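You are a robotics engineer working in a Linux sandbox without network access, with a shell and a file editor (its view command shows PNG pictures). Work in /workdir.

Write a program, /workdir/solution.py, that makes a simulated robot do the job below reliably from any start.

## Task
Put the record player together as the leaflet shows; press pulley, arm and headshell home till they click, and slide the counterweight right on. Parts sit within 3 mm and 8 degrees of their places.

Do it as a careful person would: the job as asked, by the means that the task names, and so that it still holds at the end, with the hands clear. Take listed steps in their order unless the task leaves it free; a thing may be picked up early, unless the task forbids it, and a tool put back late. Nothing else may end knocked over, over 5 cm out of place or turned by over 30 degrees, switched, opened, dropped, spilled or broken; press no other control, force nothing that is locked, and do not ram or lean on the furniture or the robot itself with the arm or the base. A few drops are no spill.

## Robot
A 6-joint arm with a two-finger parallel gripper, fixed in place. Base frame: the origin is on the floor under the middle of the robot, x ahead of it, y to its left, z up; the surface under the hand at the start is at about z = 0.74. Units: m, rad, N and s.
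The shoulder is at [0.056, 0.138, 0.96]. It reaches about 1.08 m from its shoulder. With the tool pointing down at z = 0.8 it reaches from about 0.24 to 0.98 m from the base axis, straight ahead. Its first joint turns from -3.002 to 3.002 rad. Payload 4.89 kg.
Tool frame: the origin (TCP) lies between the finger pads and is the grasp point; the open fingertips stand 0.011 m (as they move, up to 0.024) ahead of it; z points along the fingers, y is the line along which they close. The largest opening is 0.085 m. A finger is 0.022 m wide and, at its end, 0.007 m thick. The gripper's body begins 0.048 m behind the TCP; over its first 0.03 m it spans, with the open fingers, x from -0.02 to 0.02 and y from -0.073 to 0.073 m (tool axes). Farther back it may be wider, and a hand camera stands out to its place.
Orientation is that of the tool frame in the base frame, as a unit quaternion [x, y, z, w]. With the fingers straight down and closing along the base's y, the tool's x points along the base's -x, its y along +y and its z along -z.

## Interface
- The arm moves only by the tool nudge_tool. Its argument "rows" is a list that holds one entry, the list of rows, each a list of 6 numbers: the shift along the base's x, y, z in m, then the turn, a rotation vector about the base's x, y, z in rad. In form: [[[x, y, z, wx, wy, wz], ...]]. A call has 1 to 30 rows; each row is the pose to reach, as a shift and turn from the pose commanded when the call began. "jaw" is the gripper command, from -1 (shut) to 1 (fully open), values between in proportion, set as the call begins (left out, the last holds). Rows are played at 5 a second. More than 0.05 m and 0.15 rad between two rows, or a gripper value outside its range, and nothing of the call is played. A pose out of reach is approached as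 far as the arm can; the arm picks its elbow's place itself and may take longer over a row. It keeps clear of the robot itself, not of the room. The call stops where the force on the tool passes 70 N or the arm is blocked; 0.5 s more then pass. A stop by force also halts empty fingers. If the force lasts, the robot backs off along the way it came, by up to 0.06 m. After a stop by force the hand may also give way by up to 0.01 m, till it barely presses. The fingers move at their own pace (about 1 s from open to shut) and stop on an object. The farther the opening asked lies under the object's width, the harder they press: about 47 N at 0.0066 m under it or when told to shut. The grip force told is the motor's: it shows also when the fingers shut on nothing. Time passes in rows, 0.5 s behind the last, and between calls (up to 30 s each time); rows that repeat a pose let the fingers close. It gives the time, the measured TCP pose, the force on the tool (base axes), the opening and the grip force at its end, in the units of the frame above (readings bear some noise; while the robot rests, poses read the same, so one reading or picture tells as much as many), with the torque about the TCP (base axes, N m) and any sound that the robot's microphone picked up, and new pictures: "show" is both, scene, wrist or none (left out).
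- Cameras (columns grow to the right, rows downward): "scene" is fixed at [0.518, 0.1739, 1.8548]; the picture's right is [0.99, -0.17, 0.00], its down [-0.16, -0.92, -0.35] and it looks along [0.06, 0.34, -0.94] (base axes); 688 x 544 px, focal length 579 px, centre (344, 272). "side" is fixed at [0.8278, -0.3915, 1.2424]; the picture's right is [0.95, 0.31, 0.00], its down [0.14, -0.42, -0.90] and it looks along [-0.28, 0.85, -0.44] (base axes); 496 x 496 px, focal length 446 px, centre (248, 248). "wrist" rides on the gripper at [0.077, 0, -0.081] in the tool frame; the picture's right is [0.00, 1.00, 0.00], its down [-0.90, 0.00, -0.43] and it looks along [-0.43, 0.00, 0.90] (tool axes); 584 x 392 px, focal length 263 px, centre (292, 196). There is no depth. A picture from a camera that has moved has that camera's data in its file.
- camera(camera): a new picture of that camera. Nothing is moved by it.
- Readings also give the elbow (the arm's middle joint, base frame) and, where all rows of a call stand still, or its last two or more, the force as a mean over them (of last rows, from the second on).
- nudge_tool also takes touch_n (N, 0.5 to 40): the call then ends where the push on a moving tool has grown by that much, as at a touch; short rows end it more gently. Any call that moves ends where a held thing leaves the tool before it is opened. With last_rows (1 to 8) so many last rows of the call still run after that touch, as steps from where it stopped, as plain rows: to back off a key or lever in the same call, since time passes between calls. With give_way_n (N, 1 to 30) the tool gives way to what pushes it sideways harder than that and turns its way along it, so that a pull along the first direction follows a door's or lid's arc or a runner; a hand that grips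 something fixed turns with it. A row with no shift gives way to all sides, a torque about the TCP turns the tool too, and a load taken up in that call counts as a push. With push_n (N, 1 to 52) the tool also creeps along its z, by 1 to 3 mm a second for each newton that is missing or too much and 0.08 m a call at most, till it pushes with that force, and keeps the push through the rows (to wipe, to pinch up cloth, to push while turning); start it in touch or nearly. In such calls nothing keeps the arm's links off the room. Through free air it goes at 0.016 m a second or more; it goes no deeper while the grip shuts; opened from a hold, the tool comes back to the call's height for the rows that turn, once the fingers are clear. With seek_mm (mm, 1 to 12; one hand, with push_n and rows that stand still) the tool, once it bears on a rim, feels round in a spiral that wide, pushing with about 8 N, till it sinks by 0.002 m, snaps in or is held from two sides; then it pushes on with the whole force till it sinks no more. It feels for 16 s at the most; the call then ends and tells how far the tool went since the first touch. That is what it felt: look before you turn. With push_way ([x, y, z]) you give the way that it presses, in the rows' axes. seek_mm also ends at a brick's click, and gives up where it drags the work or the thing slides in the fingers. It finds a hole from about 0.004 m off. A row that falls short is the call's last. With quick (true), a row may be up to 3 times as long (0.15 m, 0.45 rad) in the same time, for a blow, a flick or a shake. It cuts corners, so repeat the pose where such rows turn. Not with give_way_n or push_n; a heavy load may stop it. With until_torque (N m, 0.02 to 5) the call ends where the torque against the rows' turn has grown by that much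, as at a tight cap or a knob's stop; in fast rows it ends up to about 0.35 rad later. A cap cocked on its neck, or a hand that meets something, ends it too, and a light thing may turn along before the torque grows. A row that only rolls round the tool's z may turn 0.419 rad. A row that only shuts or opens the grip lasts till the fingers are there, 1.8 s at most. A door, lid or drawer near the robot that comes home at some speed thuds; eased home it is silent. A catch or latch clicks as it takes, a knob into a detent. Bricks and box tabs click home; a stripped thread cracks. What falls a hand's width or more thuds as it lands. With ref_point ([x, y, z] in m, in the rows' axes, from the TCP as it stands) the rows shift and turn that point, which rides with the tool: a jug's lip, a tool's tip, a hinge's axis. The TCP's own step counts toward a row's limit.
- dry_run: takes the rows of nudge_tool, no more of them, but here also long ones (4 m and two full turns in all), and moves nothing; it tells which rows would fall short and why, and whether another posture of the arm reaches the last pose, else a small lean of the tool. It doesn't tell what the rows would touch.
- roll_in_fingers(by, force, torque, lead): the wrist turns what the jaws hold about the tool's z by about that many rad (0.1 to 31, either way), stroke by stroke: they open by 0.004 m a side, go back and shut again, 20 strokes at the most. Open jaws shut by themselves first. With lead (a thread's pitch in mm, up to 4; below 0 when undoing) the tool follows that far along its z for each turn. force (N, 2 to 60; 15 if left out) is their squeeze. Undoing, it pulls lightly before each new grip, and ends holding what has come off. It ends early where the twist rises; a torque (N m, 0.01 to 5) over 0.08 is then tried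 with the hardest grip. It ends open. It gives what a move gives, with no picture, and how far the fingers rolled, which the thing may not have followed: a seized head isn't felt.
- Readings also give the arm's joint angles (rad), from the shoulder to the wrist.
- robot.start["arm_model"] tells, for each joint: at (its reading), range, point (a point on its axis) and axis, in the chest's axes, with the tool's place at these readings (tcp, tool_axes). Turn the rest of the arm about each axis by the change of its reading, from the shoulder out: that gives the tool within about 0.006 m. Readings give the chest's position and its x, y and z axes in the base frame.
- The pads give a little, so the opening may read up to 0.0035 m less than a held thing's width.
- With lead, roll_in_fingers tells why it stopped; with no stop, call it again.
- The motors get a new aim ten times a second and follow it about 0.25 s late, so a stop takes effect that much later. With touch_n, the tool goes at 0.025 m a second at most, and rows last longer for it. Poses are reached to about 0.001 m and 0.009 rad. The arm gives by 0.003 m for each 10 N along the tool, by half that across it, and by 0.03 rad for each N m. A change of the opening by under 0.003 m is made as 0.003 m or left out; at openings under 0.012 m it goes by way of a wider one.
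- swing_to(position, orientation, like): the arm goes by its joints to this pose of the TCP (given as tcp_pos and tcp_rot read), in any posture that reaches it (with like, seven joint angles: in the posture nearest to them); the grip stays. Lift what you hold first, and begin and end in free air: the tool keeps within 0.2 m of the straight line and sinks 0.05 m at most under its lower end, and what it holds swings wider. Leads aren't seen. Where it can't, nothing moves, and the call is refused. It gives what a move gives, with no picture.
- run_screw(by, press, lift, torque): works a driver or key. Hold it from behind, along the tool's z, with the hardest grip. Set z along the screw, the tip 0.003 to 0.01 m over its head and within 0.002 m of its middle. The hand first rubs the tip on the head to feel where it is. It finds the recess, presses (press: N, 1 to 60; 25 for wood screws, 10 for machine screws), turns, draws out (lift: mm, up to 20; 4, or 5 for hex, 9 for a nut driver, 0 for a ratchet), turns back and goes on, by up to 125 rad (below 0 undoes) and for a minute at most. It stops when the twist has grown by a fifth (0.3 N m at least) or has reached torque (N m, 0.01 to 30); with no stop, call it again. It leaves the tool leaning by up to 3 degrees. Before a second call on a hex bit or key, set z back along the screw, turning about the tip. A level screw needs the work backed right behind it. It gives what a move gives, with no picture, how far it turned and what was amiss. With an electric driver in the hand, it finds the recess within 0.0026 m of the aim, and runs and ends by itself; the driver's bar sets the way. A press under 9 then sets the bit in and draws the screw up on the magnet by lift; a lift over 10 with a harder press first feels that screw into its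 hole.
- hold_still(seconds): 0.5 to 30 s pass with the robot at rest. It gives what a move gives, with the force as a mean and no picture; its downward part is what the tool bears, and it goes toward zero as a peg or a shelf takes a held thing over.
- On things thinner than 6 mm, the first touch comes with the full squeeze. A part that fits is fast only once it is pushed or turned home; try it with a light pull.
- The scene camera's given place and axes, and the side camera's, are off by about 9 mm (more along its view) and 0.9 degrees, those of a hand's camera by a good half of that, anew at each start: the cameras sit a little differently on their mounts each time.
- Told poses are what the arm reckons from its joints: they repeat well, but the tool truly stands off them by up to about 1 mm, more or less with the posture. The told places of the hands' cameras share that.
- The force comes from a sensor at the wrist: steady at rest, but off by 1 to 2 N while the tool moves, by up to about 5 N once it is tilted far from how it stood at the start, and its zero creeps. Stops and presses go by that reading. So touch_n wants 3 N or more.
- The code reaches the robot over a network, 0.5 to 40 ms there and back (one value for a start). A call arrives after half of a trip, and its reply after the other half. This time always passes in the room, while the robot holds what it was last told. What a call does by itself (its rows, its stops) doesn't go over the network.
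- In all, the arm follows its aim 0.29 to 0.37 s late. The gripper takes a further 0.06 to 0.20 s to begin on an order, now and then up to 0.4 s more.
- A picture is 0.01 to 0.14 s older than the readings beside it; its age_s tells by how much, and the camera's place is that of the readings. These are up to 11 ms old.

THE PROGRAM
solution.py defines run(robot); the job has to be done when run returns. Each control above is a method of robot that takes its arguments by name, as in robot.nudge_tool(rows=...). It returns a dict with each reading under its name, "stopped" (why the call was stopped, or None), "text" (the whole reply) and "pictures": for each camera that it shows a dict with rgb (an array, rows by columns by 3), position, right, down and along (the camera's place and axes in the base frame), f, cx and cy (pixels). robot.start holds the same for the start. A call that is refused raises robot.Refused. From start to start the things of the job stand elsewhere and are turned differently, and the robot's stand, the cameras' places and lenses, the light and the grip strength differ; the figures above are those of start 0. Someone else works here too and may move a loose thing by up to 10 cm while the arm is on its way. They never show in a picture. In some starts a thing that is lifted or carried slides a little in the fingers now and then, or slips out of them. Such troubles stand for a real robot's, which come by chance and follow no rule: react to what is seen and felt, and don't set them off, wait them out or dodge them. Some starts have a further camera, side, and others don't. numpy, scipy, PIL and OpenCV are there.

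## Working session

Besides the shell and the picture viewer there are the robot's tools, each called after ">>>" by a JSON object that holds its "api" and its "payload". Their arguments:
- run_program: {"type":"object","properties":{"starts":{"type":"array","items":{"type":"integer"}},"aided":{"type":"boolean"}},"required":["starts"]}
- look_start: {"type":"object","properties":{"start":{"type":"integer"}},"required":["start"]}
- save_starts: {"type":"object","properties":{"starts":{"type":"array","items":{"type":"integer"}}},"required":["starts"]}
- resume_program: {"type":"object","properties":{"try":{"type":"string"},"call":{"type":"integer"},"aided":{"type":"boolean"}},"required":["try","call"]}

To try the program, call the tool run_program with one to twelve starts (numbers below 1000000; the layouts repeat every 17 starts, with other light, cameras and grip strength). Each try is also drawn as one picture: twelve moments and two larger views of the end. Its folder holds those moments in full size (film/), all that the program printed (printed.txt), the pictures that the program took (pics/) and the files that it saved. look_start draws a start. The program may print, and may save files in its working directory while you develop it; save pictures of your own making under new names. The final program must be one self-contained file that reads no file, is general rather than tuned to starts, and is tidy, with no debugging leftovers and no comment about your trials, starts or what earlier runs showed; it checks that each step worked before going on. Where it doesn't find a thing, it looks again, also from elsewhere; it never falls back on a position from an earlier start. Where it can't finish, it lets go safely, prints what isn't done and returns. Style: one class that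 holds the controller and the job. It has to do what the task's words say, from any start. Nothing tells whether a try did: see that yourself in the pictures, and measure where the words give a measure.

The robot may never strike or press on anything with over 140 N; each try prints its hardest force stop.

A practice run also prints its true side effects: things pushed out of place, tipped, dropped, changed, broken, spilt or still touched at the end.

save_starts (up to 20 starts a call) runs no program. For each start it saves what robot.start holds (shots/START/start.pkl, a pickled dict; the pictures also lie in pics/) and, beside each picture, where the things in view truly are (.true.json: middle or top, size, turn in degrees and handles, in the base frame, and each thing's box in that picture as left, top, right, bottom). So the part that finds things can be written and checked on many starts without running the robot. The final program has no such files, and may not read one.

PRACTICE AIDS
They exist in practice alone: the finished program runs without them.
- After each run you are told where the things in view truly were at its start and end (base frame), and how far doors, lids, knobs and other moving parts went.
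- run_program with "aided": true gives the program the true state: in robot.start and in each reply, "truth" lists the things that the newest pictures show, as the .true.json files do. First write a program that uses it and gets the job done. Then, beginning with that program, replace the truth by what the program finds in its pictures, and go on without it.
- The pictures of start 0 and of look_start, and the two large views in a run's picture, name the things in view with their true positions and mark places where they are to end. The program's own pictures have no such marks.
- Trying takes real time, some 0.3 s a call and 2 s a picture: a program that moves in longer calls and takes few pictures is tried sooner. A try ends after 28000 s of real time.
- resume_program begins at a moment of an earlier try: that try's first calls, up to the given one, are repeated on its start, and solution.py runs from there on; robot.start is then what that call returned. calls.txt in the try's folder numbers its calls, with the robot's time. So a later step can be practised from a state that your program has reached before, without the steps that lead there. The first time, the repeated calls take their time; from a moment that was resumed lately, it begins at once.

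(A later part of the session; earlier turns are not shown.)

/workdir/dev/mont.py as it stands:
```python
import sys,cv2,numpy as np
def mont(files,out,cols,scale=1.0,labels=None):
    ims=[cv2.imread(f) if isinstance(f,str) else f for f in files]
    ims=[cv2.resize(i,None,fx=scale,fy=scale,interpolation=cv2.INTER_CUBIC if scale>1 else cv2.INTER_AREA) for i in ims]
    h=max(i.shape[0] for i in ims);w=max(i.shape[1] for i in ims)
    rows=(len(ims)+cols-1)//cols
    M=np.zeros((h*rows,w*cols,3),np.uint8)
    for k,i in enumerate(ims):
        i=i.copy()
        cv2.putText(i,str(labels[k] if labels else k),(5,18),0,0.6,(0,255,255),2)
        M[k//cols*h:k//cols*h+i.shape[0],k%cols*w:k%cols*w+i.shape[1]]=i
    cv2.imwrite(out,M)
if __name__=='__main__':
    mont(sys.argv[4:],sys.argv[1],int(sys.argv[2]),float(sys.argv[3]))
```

View /workdir/dev/m0.png

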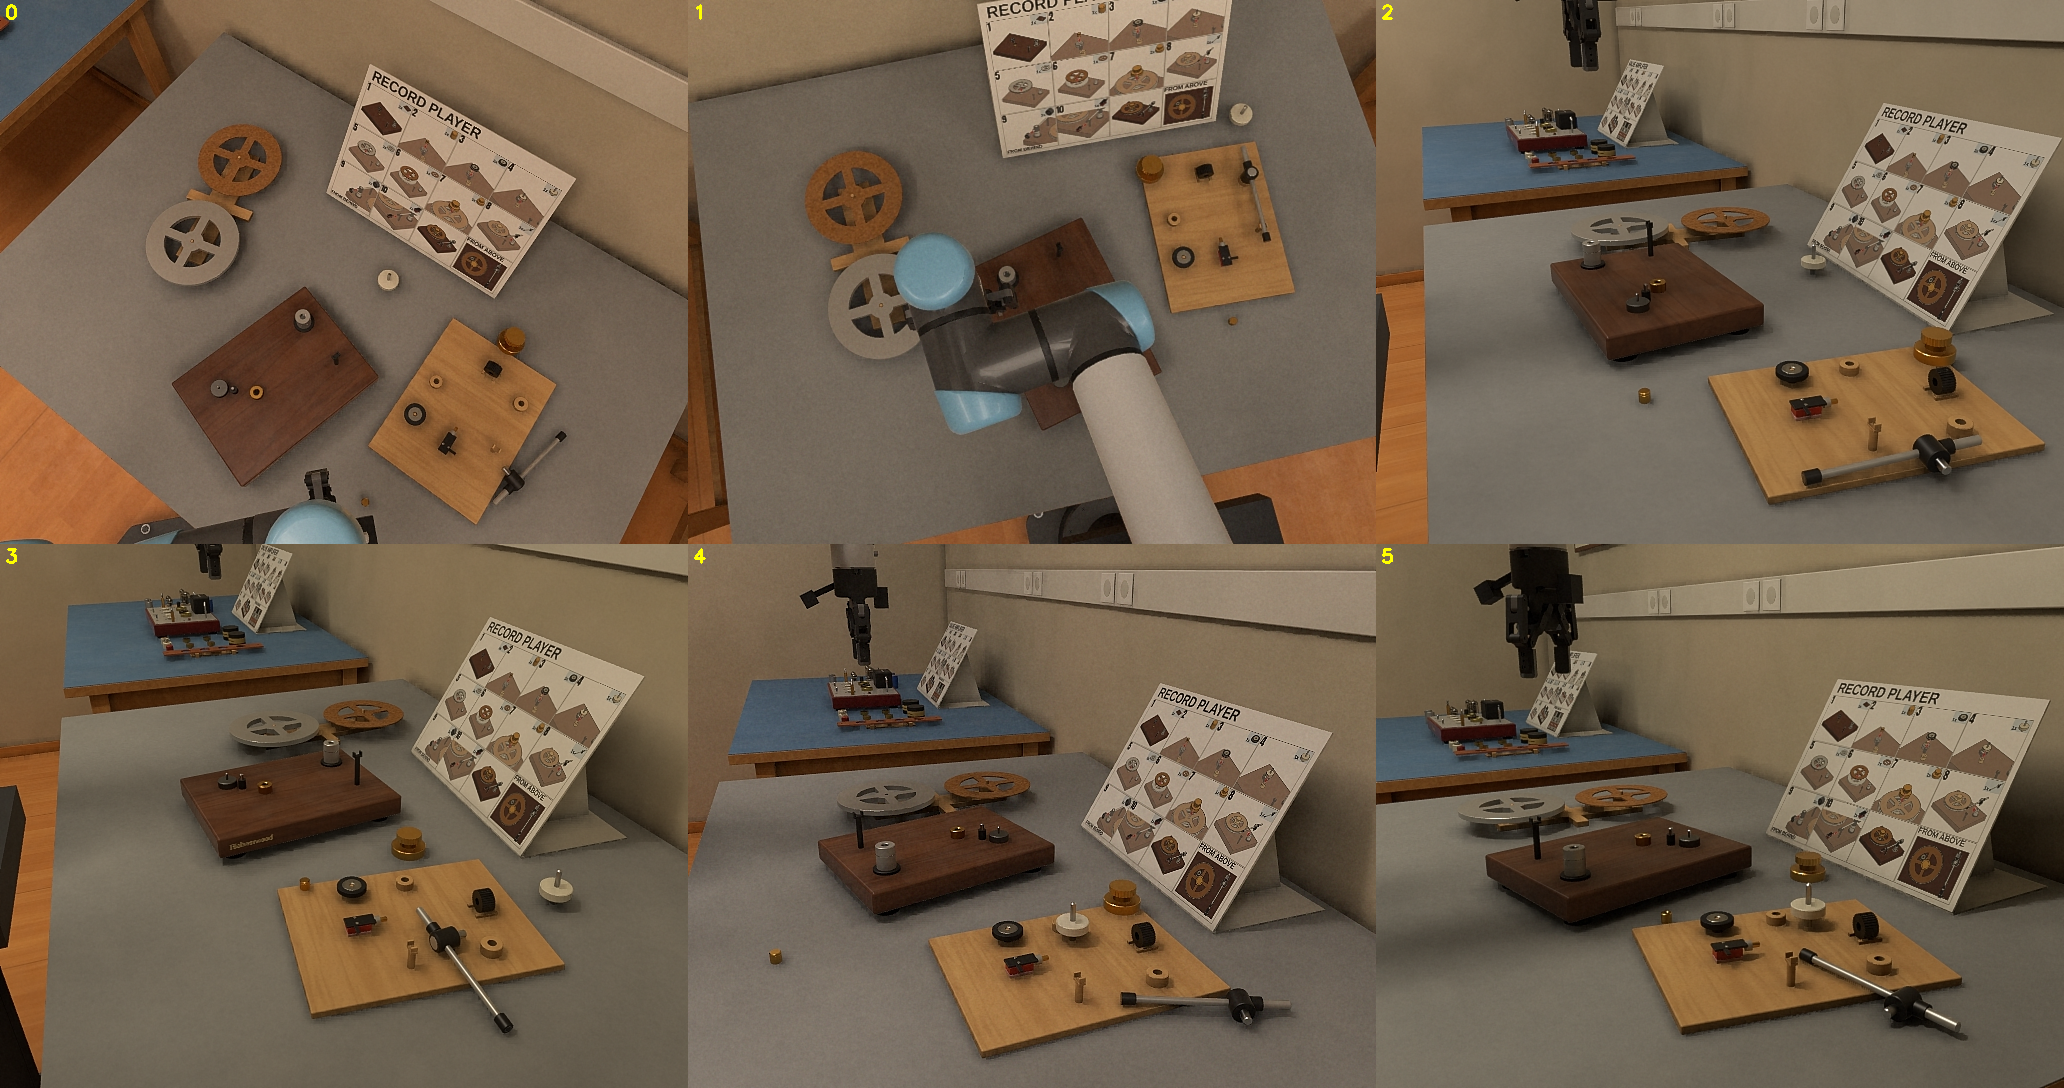

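View /workdir/dev/leaf.png

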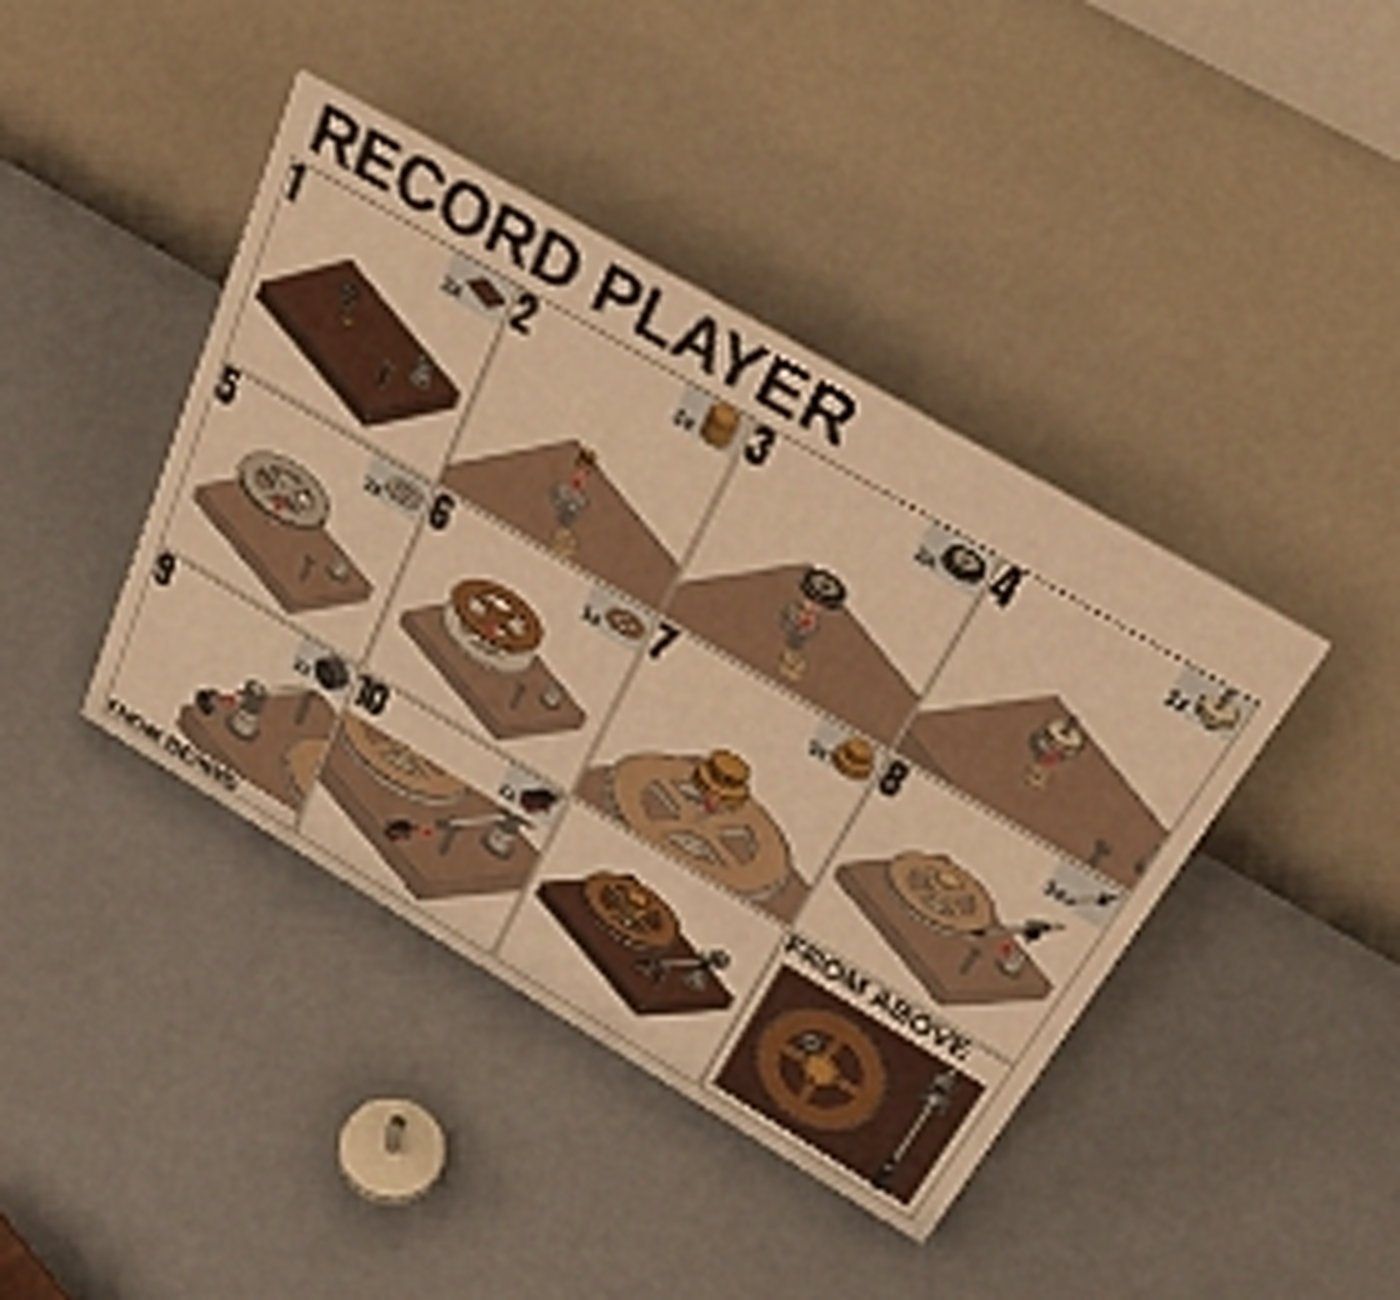

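View /workdir/dev/m6.png

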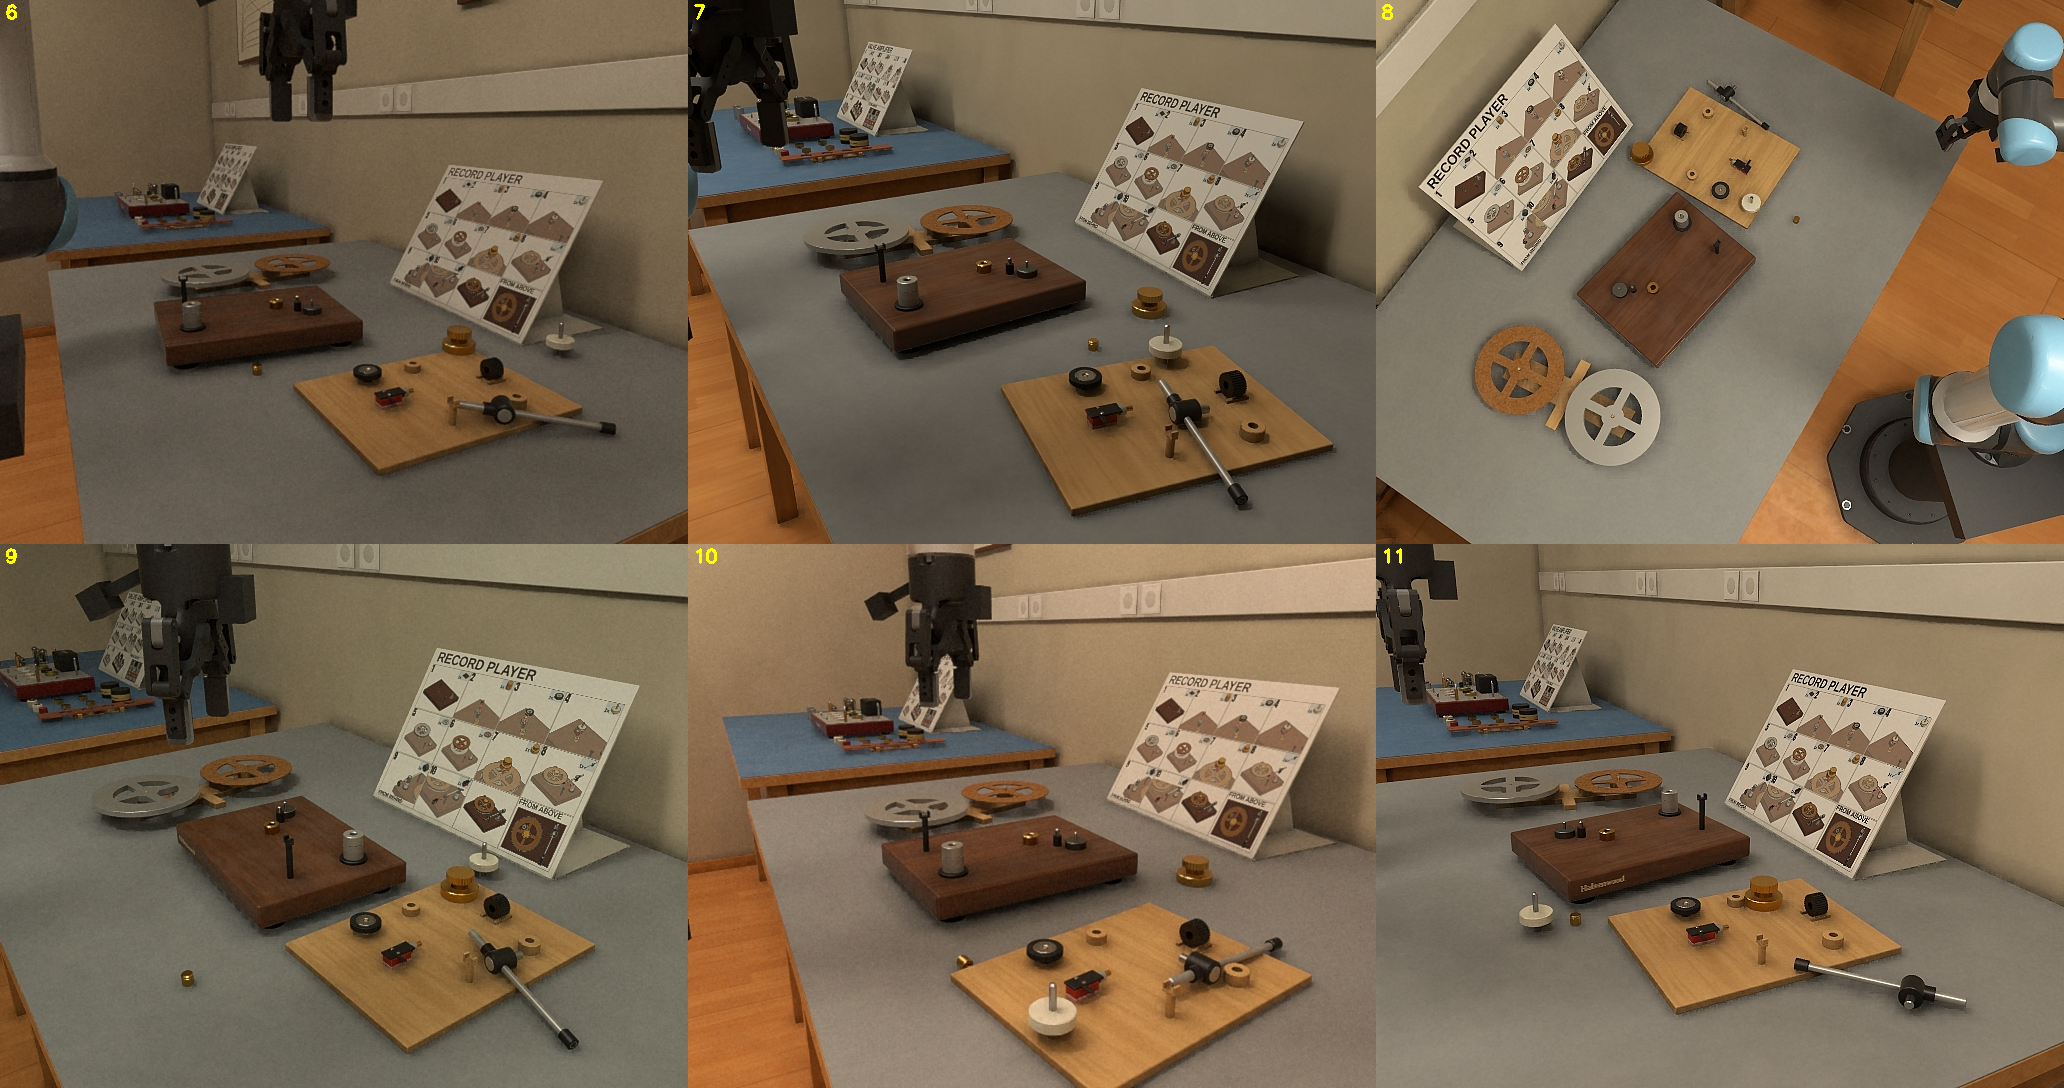

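View /workdir/dev/m12.png

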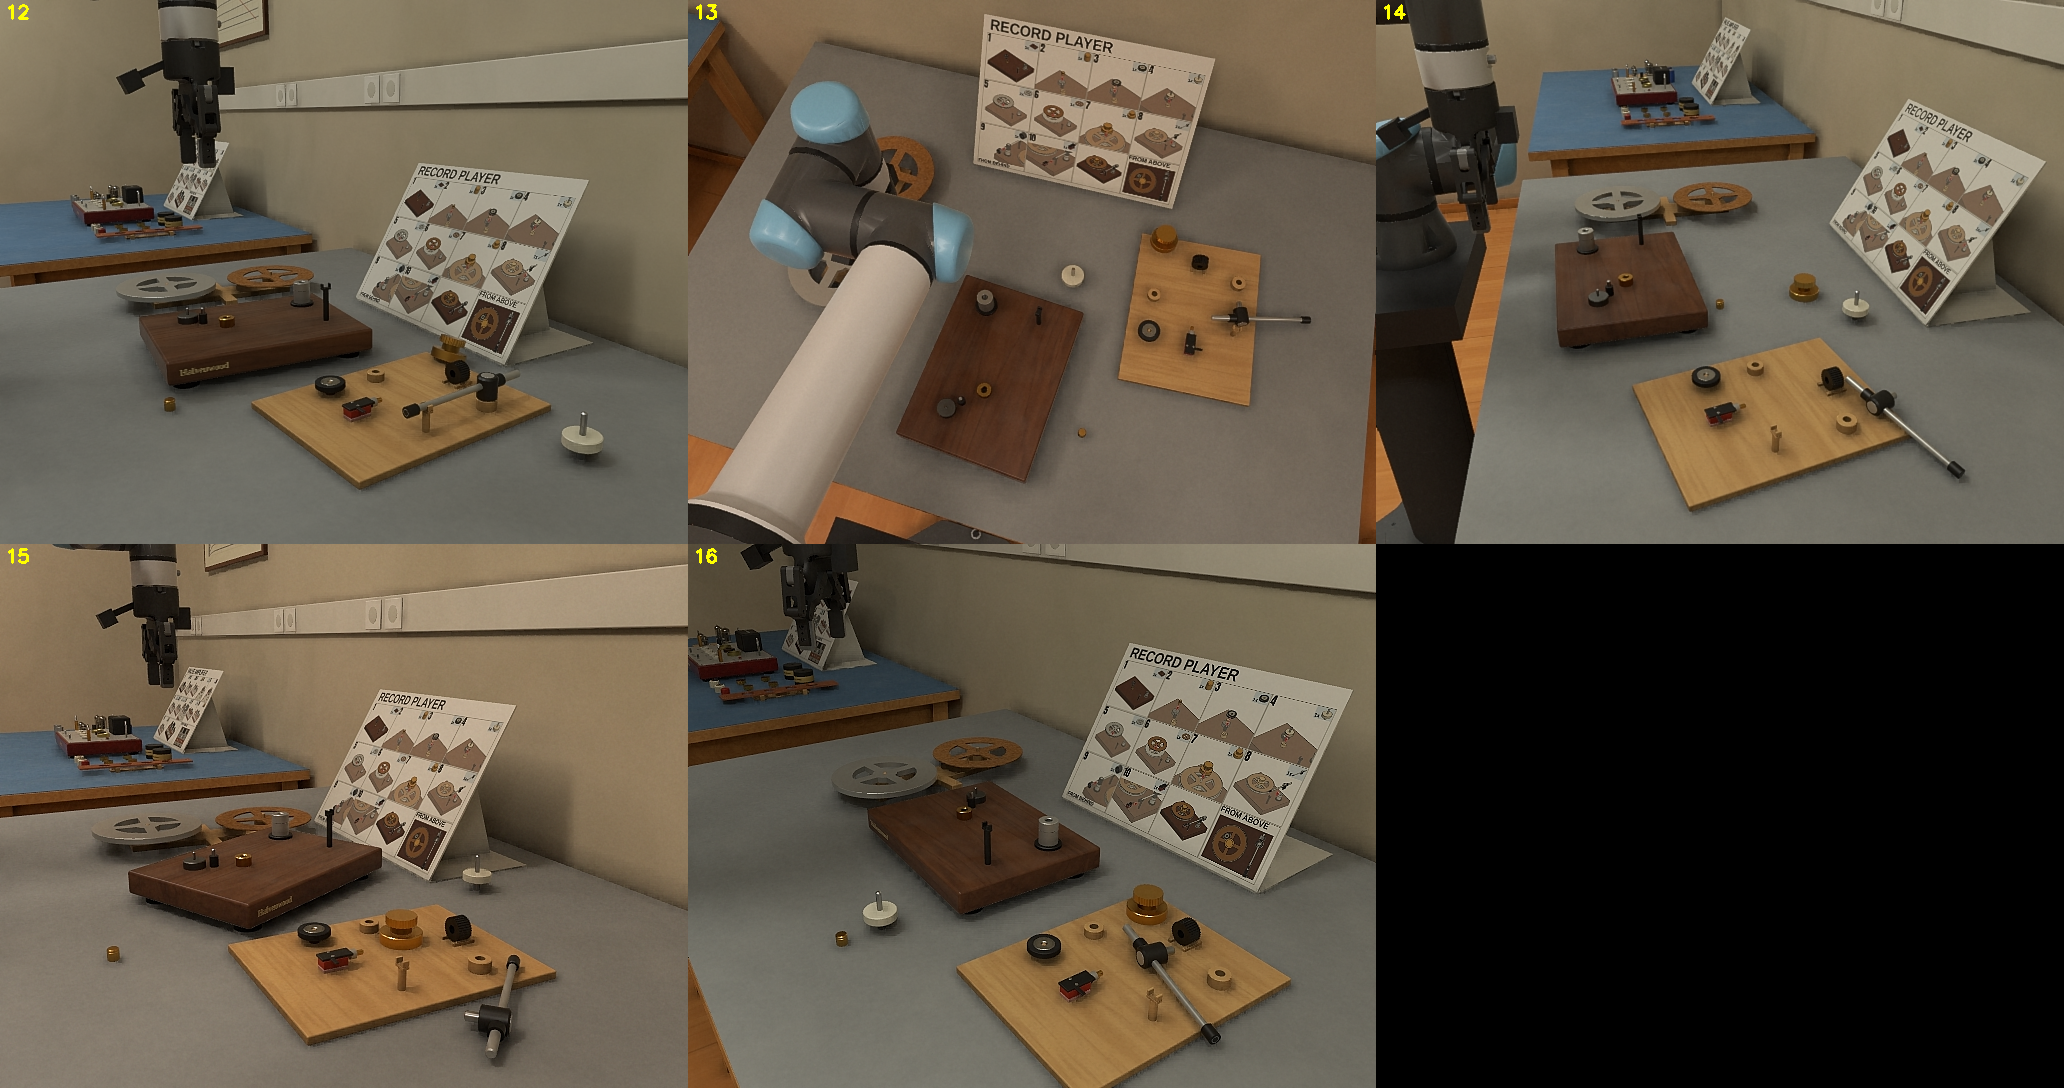

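```bash
cd /workdir; python3 - <<'E'
import json,glob,pickle
import numpy as np
T={}
for s in range(17):
    th={}
    for f in glob.glob(f'shots/{s}/pics/*.true.json'):
        for t in json.load(open(f))['things']: th[t['name']]=t
    T[s]=th
    d=pickle.load(open(f'shots/{s}/start.pkl','rb'))
    print(s,d['tcp_pos'],d['tcp_rot'],d['chest position'],d['joint angles'],[ (c,p['rgb'].shape[:2],p['f']) for c,p in d['pictures'].items()])
names=sorted({n for s in T for n in T[s]})
for n in names:
    print(n)
    for s in T:
        t=T[s].get(n)
        if t: print('  ',s,t['centre'],t['size'] if s==0 or t['size']!=T[0].get(n,{}).get('size') else '',t['yaw'],t['tilt'],t['foot_top_z'],{k:v for k,v in t.items() if k not in('name','centre','size','yaw','tilt','foot_top_z','box')} or '')
E
```

```text
0 [0.4969, 0.1465, 1.089] [0.0, 1.0, 0.0, 0.0] [0.0, -0.0002, 0.9601] [0.028, -0.113, 0.0, 1.815, 1.703, 1.571, 0.028] [('scene', (544, 688), 579.3), ('wrist', (392, 584), 263.2), ('side', (496, 496), 446.3)]
1 [0.5259, 0.1925, 1.0014] [0.0, 1.0, 0.0, 0.0] [0.0001, -0.0001, 0.9599] [0.122, 0.047, 0.0, 1.89, 1.937, 1.571, 0.124] [('scene', (544, 688), 622.3), ('wrist', (392, 584), 263.2), ('side', (496, 496), 422.8)]
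2 [0.4871, 0.1709, 1.101] [0.0, 1.0, 0.0, 0.0] [0.0, -0.0, 0.96] [0.086, -0.119, 0.0, 1.789, 1.67, 1.571, 0.086] [('scene', (544, 688), 671.0), ('wrist', (392, 584), 263.2), ('side', (496, 496), 489.2)]
3 [0.541, 0.2977, 1.0938] [-0.001, 1.0, 0.0, 0.001] [0.0001, 0.0001, 0.9599] [0.314, 0.141, 0.0, 1.545, 1.688, 1.571, 0.314] [('scene', (544, 688), 612.9), ('wrist', (392, 584), 263.2), ('side', (496, 496), 681.4)]
4 [0.5211, 0.2063, 1.0478] [0.0, 1.0, 0.0, 0.0] [-0.0001, -0.0001, 0.9601] [0.152, 0.016, 0.0, 1.801, 1.817, 1.571, 0.152] [('scene', (544, 688), 662.9), ('wrist', (392, 584), 263.2), ('side', (496, 496), 546.6)]
5 [0.3385, 0.4179, 1.0453] [-0.002, 1.0, 0.0, 0.001] [0.0001, -0.0001, 0.9601] [0.712, 0.009, 0.0, 1.813, 1.824, 1.571, 0.71] [('scene', (544, 688), 724.7), ('wrist', (392, 584), 263.2), ('side', (496, 496), 681.4)]
6 [0.4354, -0.3687, 1.1074] [0.0, 1.0, 0.0, 0.0] [-0.0001, 0.0, 0.96] [-1.033, 0.044, 0.0, 1.618, 1.662, 1.571, -1.033] [('scene', (544, 688), 583.1), ('wrist', (392, 584), 263.2), ('side', (496, 496), 681.4)]
7 [0.4832, -0.1242, 1.081] [-0.002, 1.0, -0.001, -0.001] [0.0001, 0.0001, 0.9598] [-0.593, -0.159, 0.0, 1.874, 1.716, 1.573, -0.597] [('scene', (544, 688), 692.5), ('wrist', (392, 584), 263.2), ('side', (496, 496), 467.1)]
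8 [0.5598, -0.0294, 1.0414] [0.0, 1.0, 0.0, 0.0] [-0.0001, 0.0002, 0.9601] [-0.33, 0.009, 0.0, 1.824, 1.833, 1.571, -0.33] [('scene', (544, 688), 707.9), ('wrist', (392, 584), 263.2), ('side', (496, 496), 437.8)]
9 [0.55, 0.1379, 1.0657] [0.0, 1.0, 0.0, 0.0] [-0.0, -0.0001, 0.9601] [0.009, 0.016, 0.0, 1.752, 1.768, 1.571, 0.009] [('scene', (544, 688), 693.7), ('wrist', (392, 584), 263.2), ('side', (496, 496), 681.4)]
10 [0.4399, 0.2915, 1.0225] [-0.001, 1.0, 0.0, 0.0] [-0.0001, -0.0, 0.9599] [0.37, -0.031, 0.0, 1.915, 1.883, 1.571, 0.368] [('scene', (544, 688), 637.4), ('wrist', (392, 584), 263.2), ('side', (496, 496), 447.6)]
11 [0.3138, -0.3552, 1.0658] [0.0, 1.0, 0.0, 0.0] [-0.0, 0.0001, 0.9601] [-1.262, -0.166, 0.0, 1.92, 1.754, 1.571, -1.262] [('scene', (544, 688), 698.0), ('wrist', (392, 584), 263.2), ('side', (496, 496), 520.8)]
12 [0.5043, -0.0832, 1.0464] [0.001, 1.0, -0.001, 0.001] [0.0001, -0.0001, 0.9599] [-0.487, -0.117, 0.0, 1.929, 1.815, 1.571, -0.483] [('scene', (544, 688), 650.5), ('wrist', (392, 584), 263.2), ('side', (496, 496), 681.4)]
13 [0.5413, 0.1443, 1.0263] [0.0, 1.0, 0.001, 0.0] [0.0002, -0.0002, 0.9601] [0.021, 0.024, 0.0, 1.848, 1.873, 1.569, 0.021] [('scene', (544, 688), 631.5), ('wrist', (392, 584), 263.2), ('side', (496, 496), 426.5)]
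14 [0.2578, -0.3518, 1.0039] [-0.001, 1.0, -0.001, 0.0] [0.0001, -0.0, 0.9599] [-1.398, -0.213, 0.0, 2.121, 1.909, 1.571, -1.398] [('scene', (544, 688), 628.7), ('wrist', (392, 584), 263.2), ('side', (496, 496), 681.4)]
15 [0.5492, 0.1106, 1.035] [0.0, 1.0, 0.0, 0.0] [-0.0001, 0.0001, 0.96] [-0.049, 0.014, 0.0, 1.834, 1.85, 1.571, -0.049] [('scene', (544, 688), 714.1), ('wrist', (392, 584), 263.2), ('side', (496, 496), 528.1)]
16 [0.4036, 0.3349, 1.0645] [-0.001, 1.0, -0.002, -0.001] [0.0001, -0.0001, 0.96] [0.49, -0.054, 0.0, 1.824, 1.768, 1.573, 0.489] [('scene', (544, 688), 679.0), ('wrist', (392, 584), 263.2), ('side', (496, 496), 681.4)]
cork mat
   0 [0.415, 0.904, 0.771] [0.182, 0.182, 0.003] -32.0 0 [0.77, 0.773] 
   1 [0.829, 0.376, 0.771]  -85.0 0 [0.77, 0.773] 
   2 [0.788, 0.346, 0.771]  -96.0 0 [0.77, 0.773] 
   3 [0.858, 0.318, 0.771]  -84.0 0 [0.77, 0.773] 
   4 [0.762, 0.23, 0.771]  -82.0 0 [0.77, 0.773] 
   5 [0.263, 0.805, 0.771]  -43.0 0 [0.77, 0.773] 
   6 [0.731, 0.365, 0.771]  -84.0 0 [0.77, 0.773] 
   7 [0.408, 0.628, 0.771]  -50.0 0 [0.77, 0.773] 
   8 [0.392, 0.896, 0.771]  -39.0 0 [0.77, 0.773] 
   9 [0.353, 0.822, 0.771]  -38.0 0 [0.77, 0.773] 
   10 [0.321, 0.796, 0.771]  -29.0 0 [0.77, 0.773] 
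   11 [0.735, 0.213, 0.771]  -101.0 0 [0.77, 0.773] 
   12 [0.746, 0.271, 0.771]  -92.0 0 [0.77, 0.773] 
   13 [0.795, 0.304, 0.771]  -94.0 0 [0.77, 0.773] 
   14 [0.656, 0.221, 0.771]  -90.0 0 [0.77, 0.773] 
   15 [0.732, 0.114, 0.771]  -94.0 0 [0.77, 0.773] 
   16 [0.514, 0.724, 0.771]  -38.0 0 [0.77, 0.773] 
counterweight
   0 [0.838, 0.364, 0.766] [0.03, 0.03, 0.018] -45.0 90 [0.751, 0.781] 
   1 [0.739, -0.276, 0.766]  -93.0 90 [0.751, 0.781] 
   2 [0.764, -0.344, 0.766]  -98.0 90 [0.751, 0.781] 
   3 [0.736, -0.378, 0.766]  -97.0 90 [0.751, 0.781] 
   4 [0.786, -0.42, 0.766]  -87.0 90 [0.751, 0.781] 
   5 [0.793, 0.307, 0.766]  -55.0 90 [0.751, 0.781] 
   6 [0.738, -0.326, 0.766]  -90.0 90 [0.751, 0.781] 
   7 [0.903, 0.127, 0.766]  -57.0 90 [0.751, 0.781] 
   8 [0.85, 0.462, 0.766]  -46.0 90 [0.751, 0.781] 
   9 [0.835, 0.362, 0.766]  -44.0 90 [0.751, 0.781] 
   10 [0.745, 0.268, 0.766]  -35.0 90 [0.751, 0.781] 
   11 [0.766, -0.447, 0.766]  -92.0 90 [0.751, 0.781] 
   12 [0.769, -0.331, 0.766]  -83.0 90 [0.751, 0.781] 
   13 [0.772, -0.337, 0.766]  -86.0 90 [0.751, 0.781] 
   14 [0.681, -0.474, 0.766]  -79.0 90 [0.751, 0.781] 
   15 [0.75, -0.485, 0.766]  -90.0 90 [0.751, 0.781] 
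   16 [0.913, 0.156, 0.766]  -45.0 90 [0.751, 0.781] 
headshell
   0 [0.732, 0.248, 0.759] [0.031, 0.018, 0.054] -45.0 90 [0.75, 0.768] 
   1 [0.582, -0.275, 0.759]  -93.0 90 [0.75, 0.768] 
   2 [0.608, -0.33, 0.759]  -98.0 90 [0.75, 0.768] 
   3 [0.579, -0.367, 0.759]  -97.0 90 [0.75, 0.768] 
   4 [0.63, -0.434, 0.759]  -87.0 90 [0.75, 0.768] 
   5 [0.668, 0.212, 0.759]  -55.0 90 [0.75, 0.768] 
   6 [0.581, -0.332, 0.759]  -90.0 90 [0.75, 0.768] 
   7 [0.775, 0.036, 0.759]  -57.0 90 [0.75, 0.768] 
   8 [0.742, 0.348, 0.759]  -46.0 90 [0.75, 0.768] 
   9 [0.731, 0.244, 0.759]  -44.0 90 [0.75, 0.768] 
   10 [0.661, 0.136, 0.759]  -35.0 90 [0.75, 0.768] 
   11 [0.609, -0.449, 0.759]  -92.0 90 [0.75, 0.768] 
   12 [0.614, -0.357, 0.759]  -83.0 90 [0.75, 0.768] 
   13 [0.616, -0.355, 0.759]  -86.0 90 [0.75, 0.768] 
   14 [0.528, -0.509, 0.759]  -79.0 90 [0.75, 0.768] 
   15 [0.593, -0.492, 0.759]  -90.0 90 [0.75, 0.768] 
   16 [0.806, 0.041, 0.759]  -45.0 90 [0.75, 0.768] 
idler wheel
   0 [0.675, 0.308, 0.763] [0.04, 0.04, 0.008] -45.0 0 [0.759, 0.767] 
   1 [0.588, -0.193, 0.763]  -93.0 0 [0.759, 0.767] 
   2 [0.621, -0.249, 0.763]  -98.0 0 [0.759, 0.767] 
   3 [0.591, -0.286, 0.763]  -97.0 0 [0.759, 0.767] 
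   4 [0.628, -0.352, 0.763]  -87.0 0 [0.759, 0.767] 
   5 [0.623, 0.281, 0.763]  -55.0 0 [0.759, 0.767] 
   6 [0.584, -0.25, 0.763]  -90.0 0 [0.759, 0.767] 
   7 [0.732, 0.106, 0.763]  -57.0 0 [0.759, 0.767] 
   8 [0.687, 0.408, 0.763]  -46.0 0 [0.759, 0.767] 
   9 [0.674, 0.302, 0.763]  -44.0 0 [0.759, 0.767] 
   10 [0.595, 0.184, 0.763]  -35.0 0 [0.759, 0.767] 
   11 [0.614, -0.368, 0.763]  -92.0 0 [0.759, 0.767] 
   12 [0.606, -0.276, 0.763]  -83.0 0 [0.759, 0.767] 
   13 [0.612, -0.273, 0.763]  -86.0 0 [0.759, 0.767] 
   14 [0.515, -0.428, 0.763]  -79.0 0 [0.759, 0.767] 
   15 [0.595, -0.41, 0.763]  -90.0 0 [0.759, 0.767] 
   16 [0.75, 0.1, 0.763]  -45.0 0 [0.759, 0.767] 
motor pulley
   0 [0.558, 0.175, 0.747] [0.014, 0.014, 0.014] 70.0 0 [0.74, 0.755] 
   1 [0.457, -0.253, 0.747]  -155.0 0 [0.74, 0.755] 
   2 [0.449, -0.206, 0.747]  9.0 0 [0.74, 0.755] 
   3 [0.536, -0.25, 0.757]  7.0 0 [0.75, 0.764] 
   4 [0.346, -0.296, 0.747]  -156.0 0 [0.74, 0.755] 
   5 [0.549, 0.307, 0.747]  -75.0 180 [0.74, 0.754] 
   6 [0.463, -0.139, 0.747]  177.0 0 [0.74, 0.755] 
   7 [0.725, 0.219, 0.747]  50.0 0 [0.74, 0.755] 
   8 [0.586, 0.26, 0.747]  -29.0 0 [0.74, 0.755] 
   9 [0.487, 0.177, 0.747]  -25.0 0 [0.74, 0.755] 
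   10 [0.512, 0.159, 0.747]  55.0 90 [0.739, 0.755] 
   11 [0.482, -0.31, 0.747]  21.0 0 [0.74, 0.755] 
   12 [0.416, -0.201, 0.747]  49.0 0 [0.74, 0.755] 
   13 [0.405, -0.204, 0.747]  45.0 0 [0.74, 0.755] 
   14 [0.58, -0.216, 0.747]  -73.0 0 [0.74, 0.755] 
   15 [0.375, -0.331, 0.747]  -63.0 0 [0.74, 0.755] 
   16 [0.503, 0.092, 0.747]  95.0 0 [0.74, 0.755] 
parts board
   6 [0.638, -0.325, 0.762] [0.23, 0.3, 0.044] -90.0 0 [0.74, 0.784] 
   9 [0.766, 0.29, 0.762] [0.23, 0.3, 0.044] -44.0 0 [0.74, 0.784] 
   10 [0.688, 0.186, 0.762] [0.23, 0.3, 0.044] -35.0 0 [0.74, 0.784] 
   12 [0.67, -0.343, 0.762] [0.23, 0.3, 0.044] -83.0 0 [0.74, 0.784] 
   14 [0.583, -0.492, 0.762] [0.23, 0.3, 0.044] -79.0 0 [0.74, 0.784] 
peg stand
   1 [0.722, 0.366, 0.76] [0.15, 0.28, 0.041] -85.0 0 [0.74, 0.781] 
   2 [0.68, 0.357, 0.76] [0.15, 0.28, 0.041] -96.0 0 [0.74, 0.781] 
   3 [0.75, 0.306, 0.76] [0.15, 0.28, 0.041] -84.0 0 [0.74, 0.781] 
   4 [0.655, 0.215, 0.76] [0.15, 0.28, 0.041] -82.0 0 [0.74, 0.781] 
   13 [0.688, 0.312, 0.76] [0.15, 0.28, 0.041] -94.0 0 [0.74, 0.781] 
   15 [0.624, 0.121, 0.76] [0.15, 0.28, 0.041] -94.0 0 [0.74, 0.781] 
   16 [0.448, 0.638, 0.76] [0.15, 0.28, 0.041] -38.0 0 [0.74, 0.781] 
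pickup arm
   0 [0.855, 0.191, 0.752] [0.026, 0.186, 0.043] -22.0 94 [0.733, 0.772] 
   1 [0.673, -0.348, 0.771]  -93.0 0 [0.749, 0.793] 
   2 [0.63, -0.447, 0.761]  172.0 90 [0.744, 0.779] 
   3 [0.663, -0.46, 0.758]  -87.0 90 [0.734, 0.783] 
   4 [0.791, -0.562, 0.754]  -19.0 90 [0.738, 0.77] 
   5 [0.809, 0.176, 0.754]  -31.0 90 [0.738, 0.77] 
   6 [0.707, -0.434, 0.758]  -33.0 90 [0.734, 0.783] 
   7 [0.875, 0.031, 0.759]  -62.0 90 [0.737, 0.782] 
   8 [0.897, 0.31, 0.754]  33.0 90 [0.738, 0.77] 
   9 [0.863, 0.22, 0.758]  -56.0 90 [0.734, 0.783] 
   10 [0.774, 0.232, 0.76]  56.0 90 [0.738, 0.781] 
   11 [0.721, -0.624, 0.754]  -48.0 90 [0.738, 0.77] 
   12 [0.717, -0.413, 0.771]  -83.0 0 [0.749, 0.793] 
   13 [0.704, -0.46, 0.758]  -72.0 90 [0.734, 0.783] 
   14 [0.745, -0.562, 0.758]  -67.0 90 [0.734, 0.783] 
   15 [0.689, -0.627, 0.754]  -136.0 90 [0.738, 0.77] 
   16 [0.899, 0.077, 0.76]  -59.0 90 [0.739, 0.78] 
spindle hub
   0 [0.679, 0.576, 0.767] [0.042, 0.042, 0.054] 86.0 0 [0.74, 0.794] 
   1 [0.837, -0.376, 0.767]  -88.0 0 [0.74, 0.794] 
   2 [0.836, 0.073, 0.767]  -91.0 0 [0.74, 0.794] 
   3 [0.842, -0.388, 0.767]  158.0 0 [0.74, 0.794] 
   4 [0.707, -0.378, 0.777]  -103.0 0 [0.75, 0.804] 
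   5 [0.723, 0.326, 0.777]  138.0 0 [0.75, 0.804] 
   6 [0.913, -0.287, 0.767]  147.0 0 [0.74, 0.794] 
   7 [0.822, 0.188, 0.777]  -10.0 0 [0.75, 0.804] 
   8 [0.638, 0.351, 0.777]  -6.0 0 [0.75, 0.804] 
   9 [0.819, 0.495, 0.767]  -2.0 0 [0.74, 0.794] 
   10 [0.641, 0.058, 0.777]  -169.0 0 [0.75, 0.804] 
   11 [0.432, -0.306, 0.767]  -179.0 0 [0.74, 0.794] 
   12 [0.776, -0.537, 0.767]  -86.0 0 [0.74, 0.794] 
   13 [0.679, -0.113, 0.767]  -69.0 0 [0.74, 0.794] 
   14 [0.788, -0.3, 0.767]  -136.0 0 [0.74, 0.794] 
   15 [0.9, -0.326, 0.767]  165.0 0 [0.74, 0.794] 
   16 [0.538, 0.133, 0.767]  -53.0 0 [0.74, 0.794] 
spindle weight
   0 [0.891, 0.414, 0.762] [0.052, 0.052, 0.034] 151.0 13 [0.739, 0.786] 
   1 [0.768, -0.178, 0.767]  -138.0 0 [0.75, 0.784] 
   2 [0.815, -0.27, 0.767]  135.0 0 [0.75, 0.784] 
   3 [0.716, -0.202, 0.757]  44.0 0 [0.74, 0.774] 
   4 [0.808, -0.317, 0.767]  -101.0 0 [0.75, 0.784] 
   5 [0.688, 0.522, 0.757]  -87.0 0 [0.74, 0.774] 
   6 [0.769, -0.216, 0.767]  -4.0 0 [0.75, 0.784] 
   7 [0.789, 0.353, 0.757]  -7.0 0 [0.74, 0.774] 
   8 [0.815, 0.56, 0.767]  -63.0 0 [0.75, 0.784] 
   9 [0.787, 0.416, 0.767]  -44.0 0 [0.75, 0.784] 
   10 [0.729, 0.492, 0.757]  57.0 0 [0.74, 0.774] 
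   11 [0.724, -0.385, 0.767]  -106.0 0 [0.75, 0.784] 
   12 [0.818, -0.251, 0.765]  167.0 20 [0.738, 0.792] 
   13 [0.806, -0.262, 0.767]  -57.0 0 [0.75, 0.784] 
   14 [0.732, -0.207, 0.757]  -172.0 0 [0.74, 0.774] 
   15 [0.688, -0.456, 0.767]  -127.0 0 [0.75, 0.784] 
   16 [0.866, 0.211, 0.767]  -45.0 0 [0.75, 0.784] 
spoked platter
   0 [0.3, 0.721, 0.775] [0.19, 0.19, 0.01] -32.0 0 [0.77, 0.78] 
   1 [0.614, 0.356, 0.775]  -85.0 0 [0.77, 0.78] 
   2 [0.573, 0.369, 0.775]  -96.0 0 [0.77, 0.78] 
   3 [0.643, 0.294, 0.775]  -84.0 0 [0.77, 0.78] 
   4 [0.548, 0.2, 0.775]  -82.0 0 [0.77, 0.78] 
   5 [0.115, 0.648, 0.775]  -43.0 0 [0.77, 0.78] 
   6 [0.516, 0.343, 0.775]  -84.0 0 [0.77, 0.78] 
   7 [0.241, 0.49, 0.775]  -50.0 0 [0.77, 0.78] 
   8 [0.256, 0.729, 0.775]  -39.0 0 [0.77, 0.78] 
   9 [0.219, 0.653, 0.775]  -38.0 0 [0.77, 0.78] 
   10 [0.217, 0.606, 0.775]  -29.0 0 [0.77, 0.78] 
   11 [0.523, 0.255, 0.775]  -101.0 0 [0.77, 0.78] 
   12 [0.53, 0.279, 0.775]  -92.0 0 [0.77, 0.78] 
   13 [0.58, 0.319, 0.775]  -94.0 0 [0.77, 0.78] 
   14 [0.44, 0.22, 0.775]  -90.0 0 [0.77, 0.78] 
   15 [0.516, 0.127, 0.775]  -94.0 0 [0.77, 0.78] 
   16 [0.382, 0.553, 0.775]  -38.0 0 [0.77, 0.78] 
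walnut plinth
   0 [0.431, 0.409, 0.793] [0.31, 0.23, 0.106] 29.0 0 [0.74, 0.846] 
   1 [0.519, 0.048, 0.793]  13.0 0 [0.74, 0.846] 
   2 [0.533, 0.046, 0.793]  94.0 0 [0.74, 0.846] 
   3 [0.584, -0.01, 0.793]  6.0 0 [0.74, 0.846] 
   4 [0.589, -0.086, 0.793]  -164.0 0 [0.74, 0.846] 
   5 [0.43, 0.436, 0.793]  -121.0 0 [0.74, 0.846] 
   6 [0.512, 0.016, 0.793]  174.0 0 [0.74, 0.846] 
   7 [0.504, 0.317, 0.793]  -134.0 0 [0.74, 0.846] 
   8 [0.514, 0.564, 0.793]  -55.0 0 [0.74, 0.846] 
   9 [0.524, 0.473, 0.793]  -48.0 0 [0.74, 0.846] 
   10 [0.463, 0.424, 0.793]  -132.0 0 [0.74, 0.846] 
   11 [0.626, -0.136, 0.793]  7.0 0 [0.74, 0.846] 
   12 [0.585, -0.048, 0.793]  -2.0 0 [0.74, 0.846] 
   13 [0.458, -0.03, 0.793]  -3.0 0 [0.74, 0.846] 
   14 [0.426, -0.142, 0.793]  92.0 0 [0.74, 0.846] 
   15 [0.619, -0.174, 0.793]  28.0 0 [0.74, 0.846] 
   16 [0.608, 0.351, 0.793]  -46.0 0 [0.74, 0.846] 
```

>>> {"api": "look_start", "payload": {"start": 12}}

```text
time: 0.0
tcp_pos: [0.5043, -0.0832, 1.0464]
tcp_rot: [0.001, 1.0, -0.001, 0.001]
force: [0.0, 0.0, 0.0]
moment: [0.0, 0.0, 0.0]
grip_width: 0.0851
finger_force: 0.1
joint angles: [-0.487, -0.117, 0.0, 1.929, 1.815, 1.571, -0.483]
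elbow: [0.0201, 0.0291, 1.3821]
chest position: [0.0001, -0.0001, 0.9599]
chest axes: [[1.0, 0.0, 0.0], [0.0, 1.0, 0.0], [0.0, 0.0, 1.0]]
pictures: runs/002_start12/pics/000_scene.png, runs/002_start12/pics/000_wrist.png, runs/002_start12/pics/000_side.png
```

View /workdir/runs/002_start12/pics/000_scene.png

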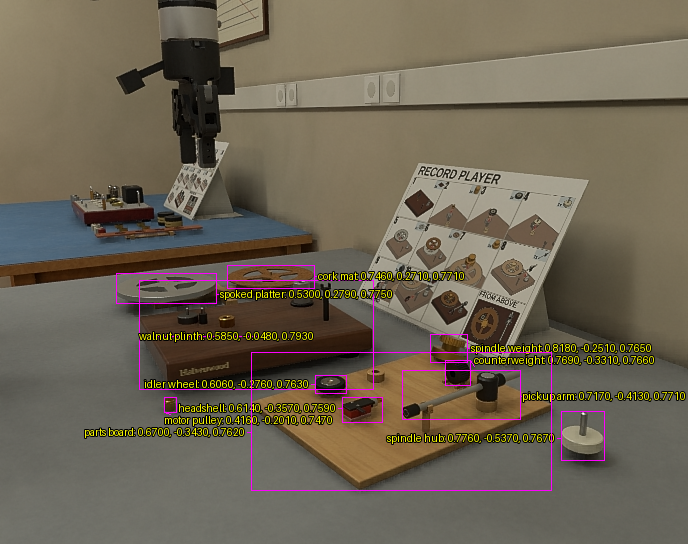

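```bash
cd /workdir; python3 - <<'E'
import sys; sys.path.insert(0,'dev')
from mont import *
r=list(range(17))
mont([f'shots/{i}/pics/000_side.png' for i in r],f'dev/ms.png',5,0.8,r)
E
```

```text
(no output)
```

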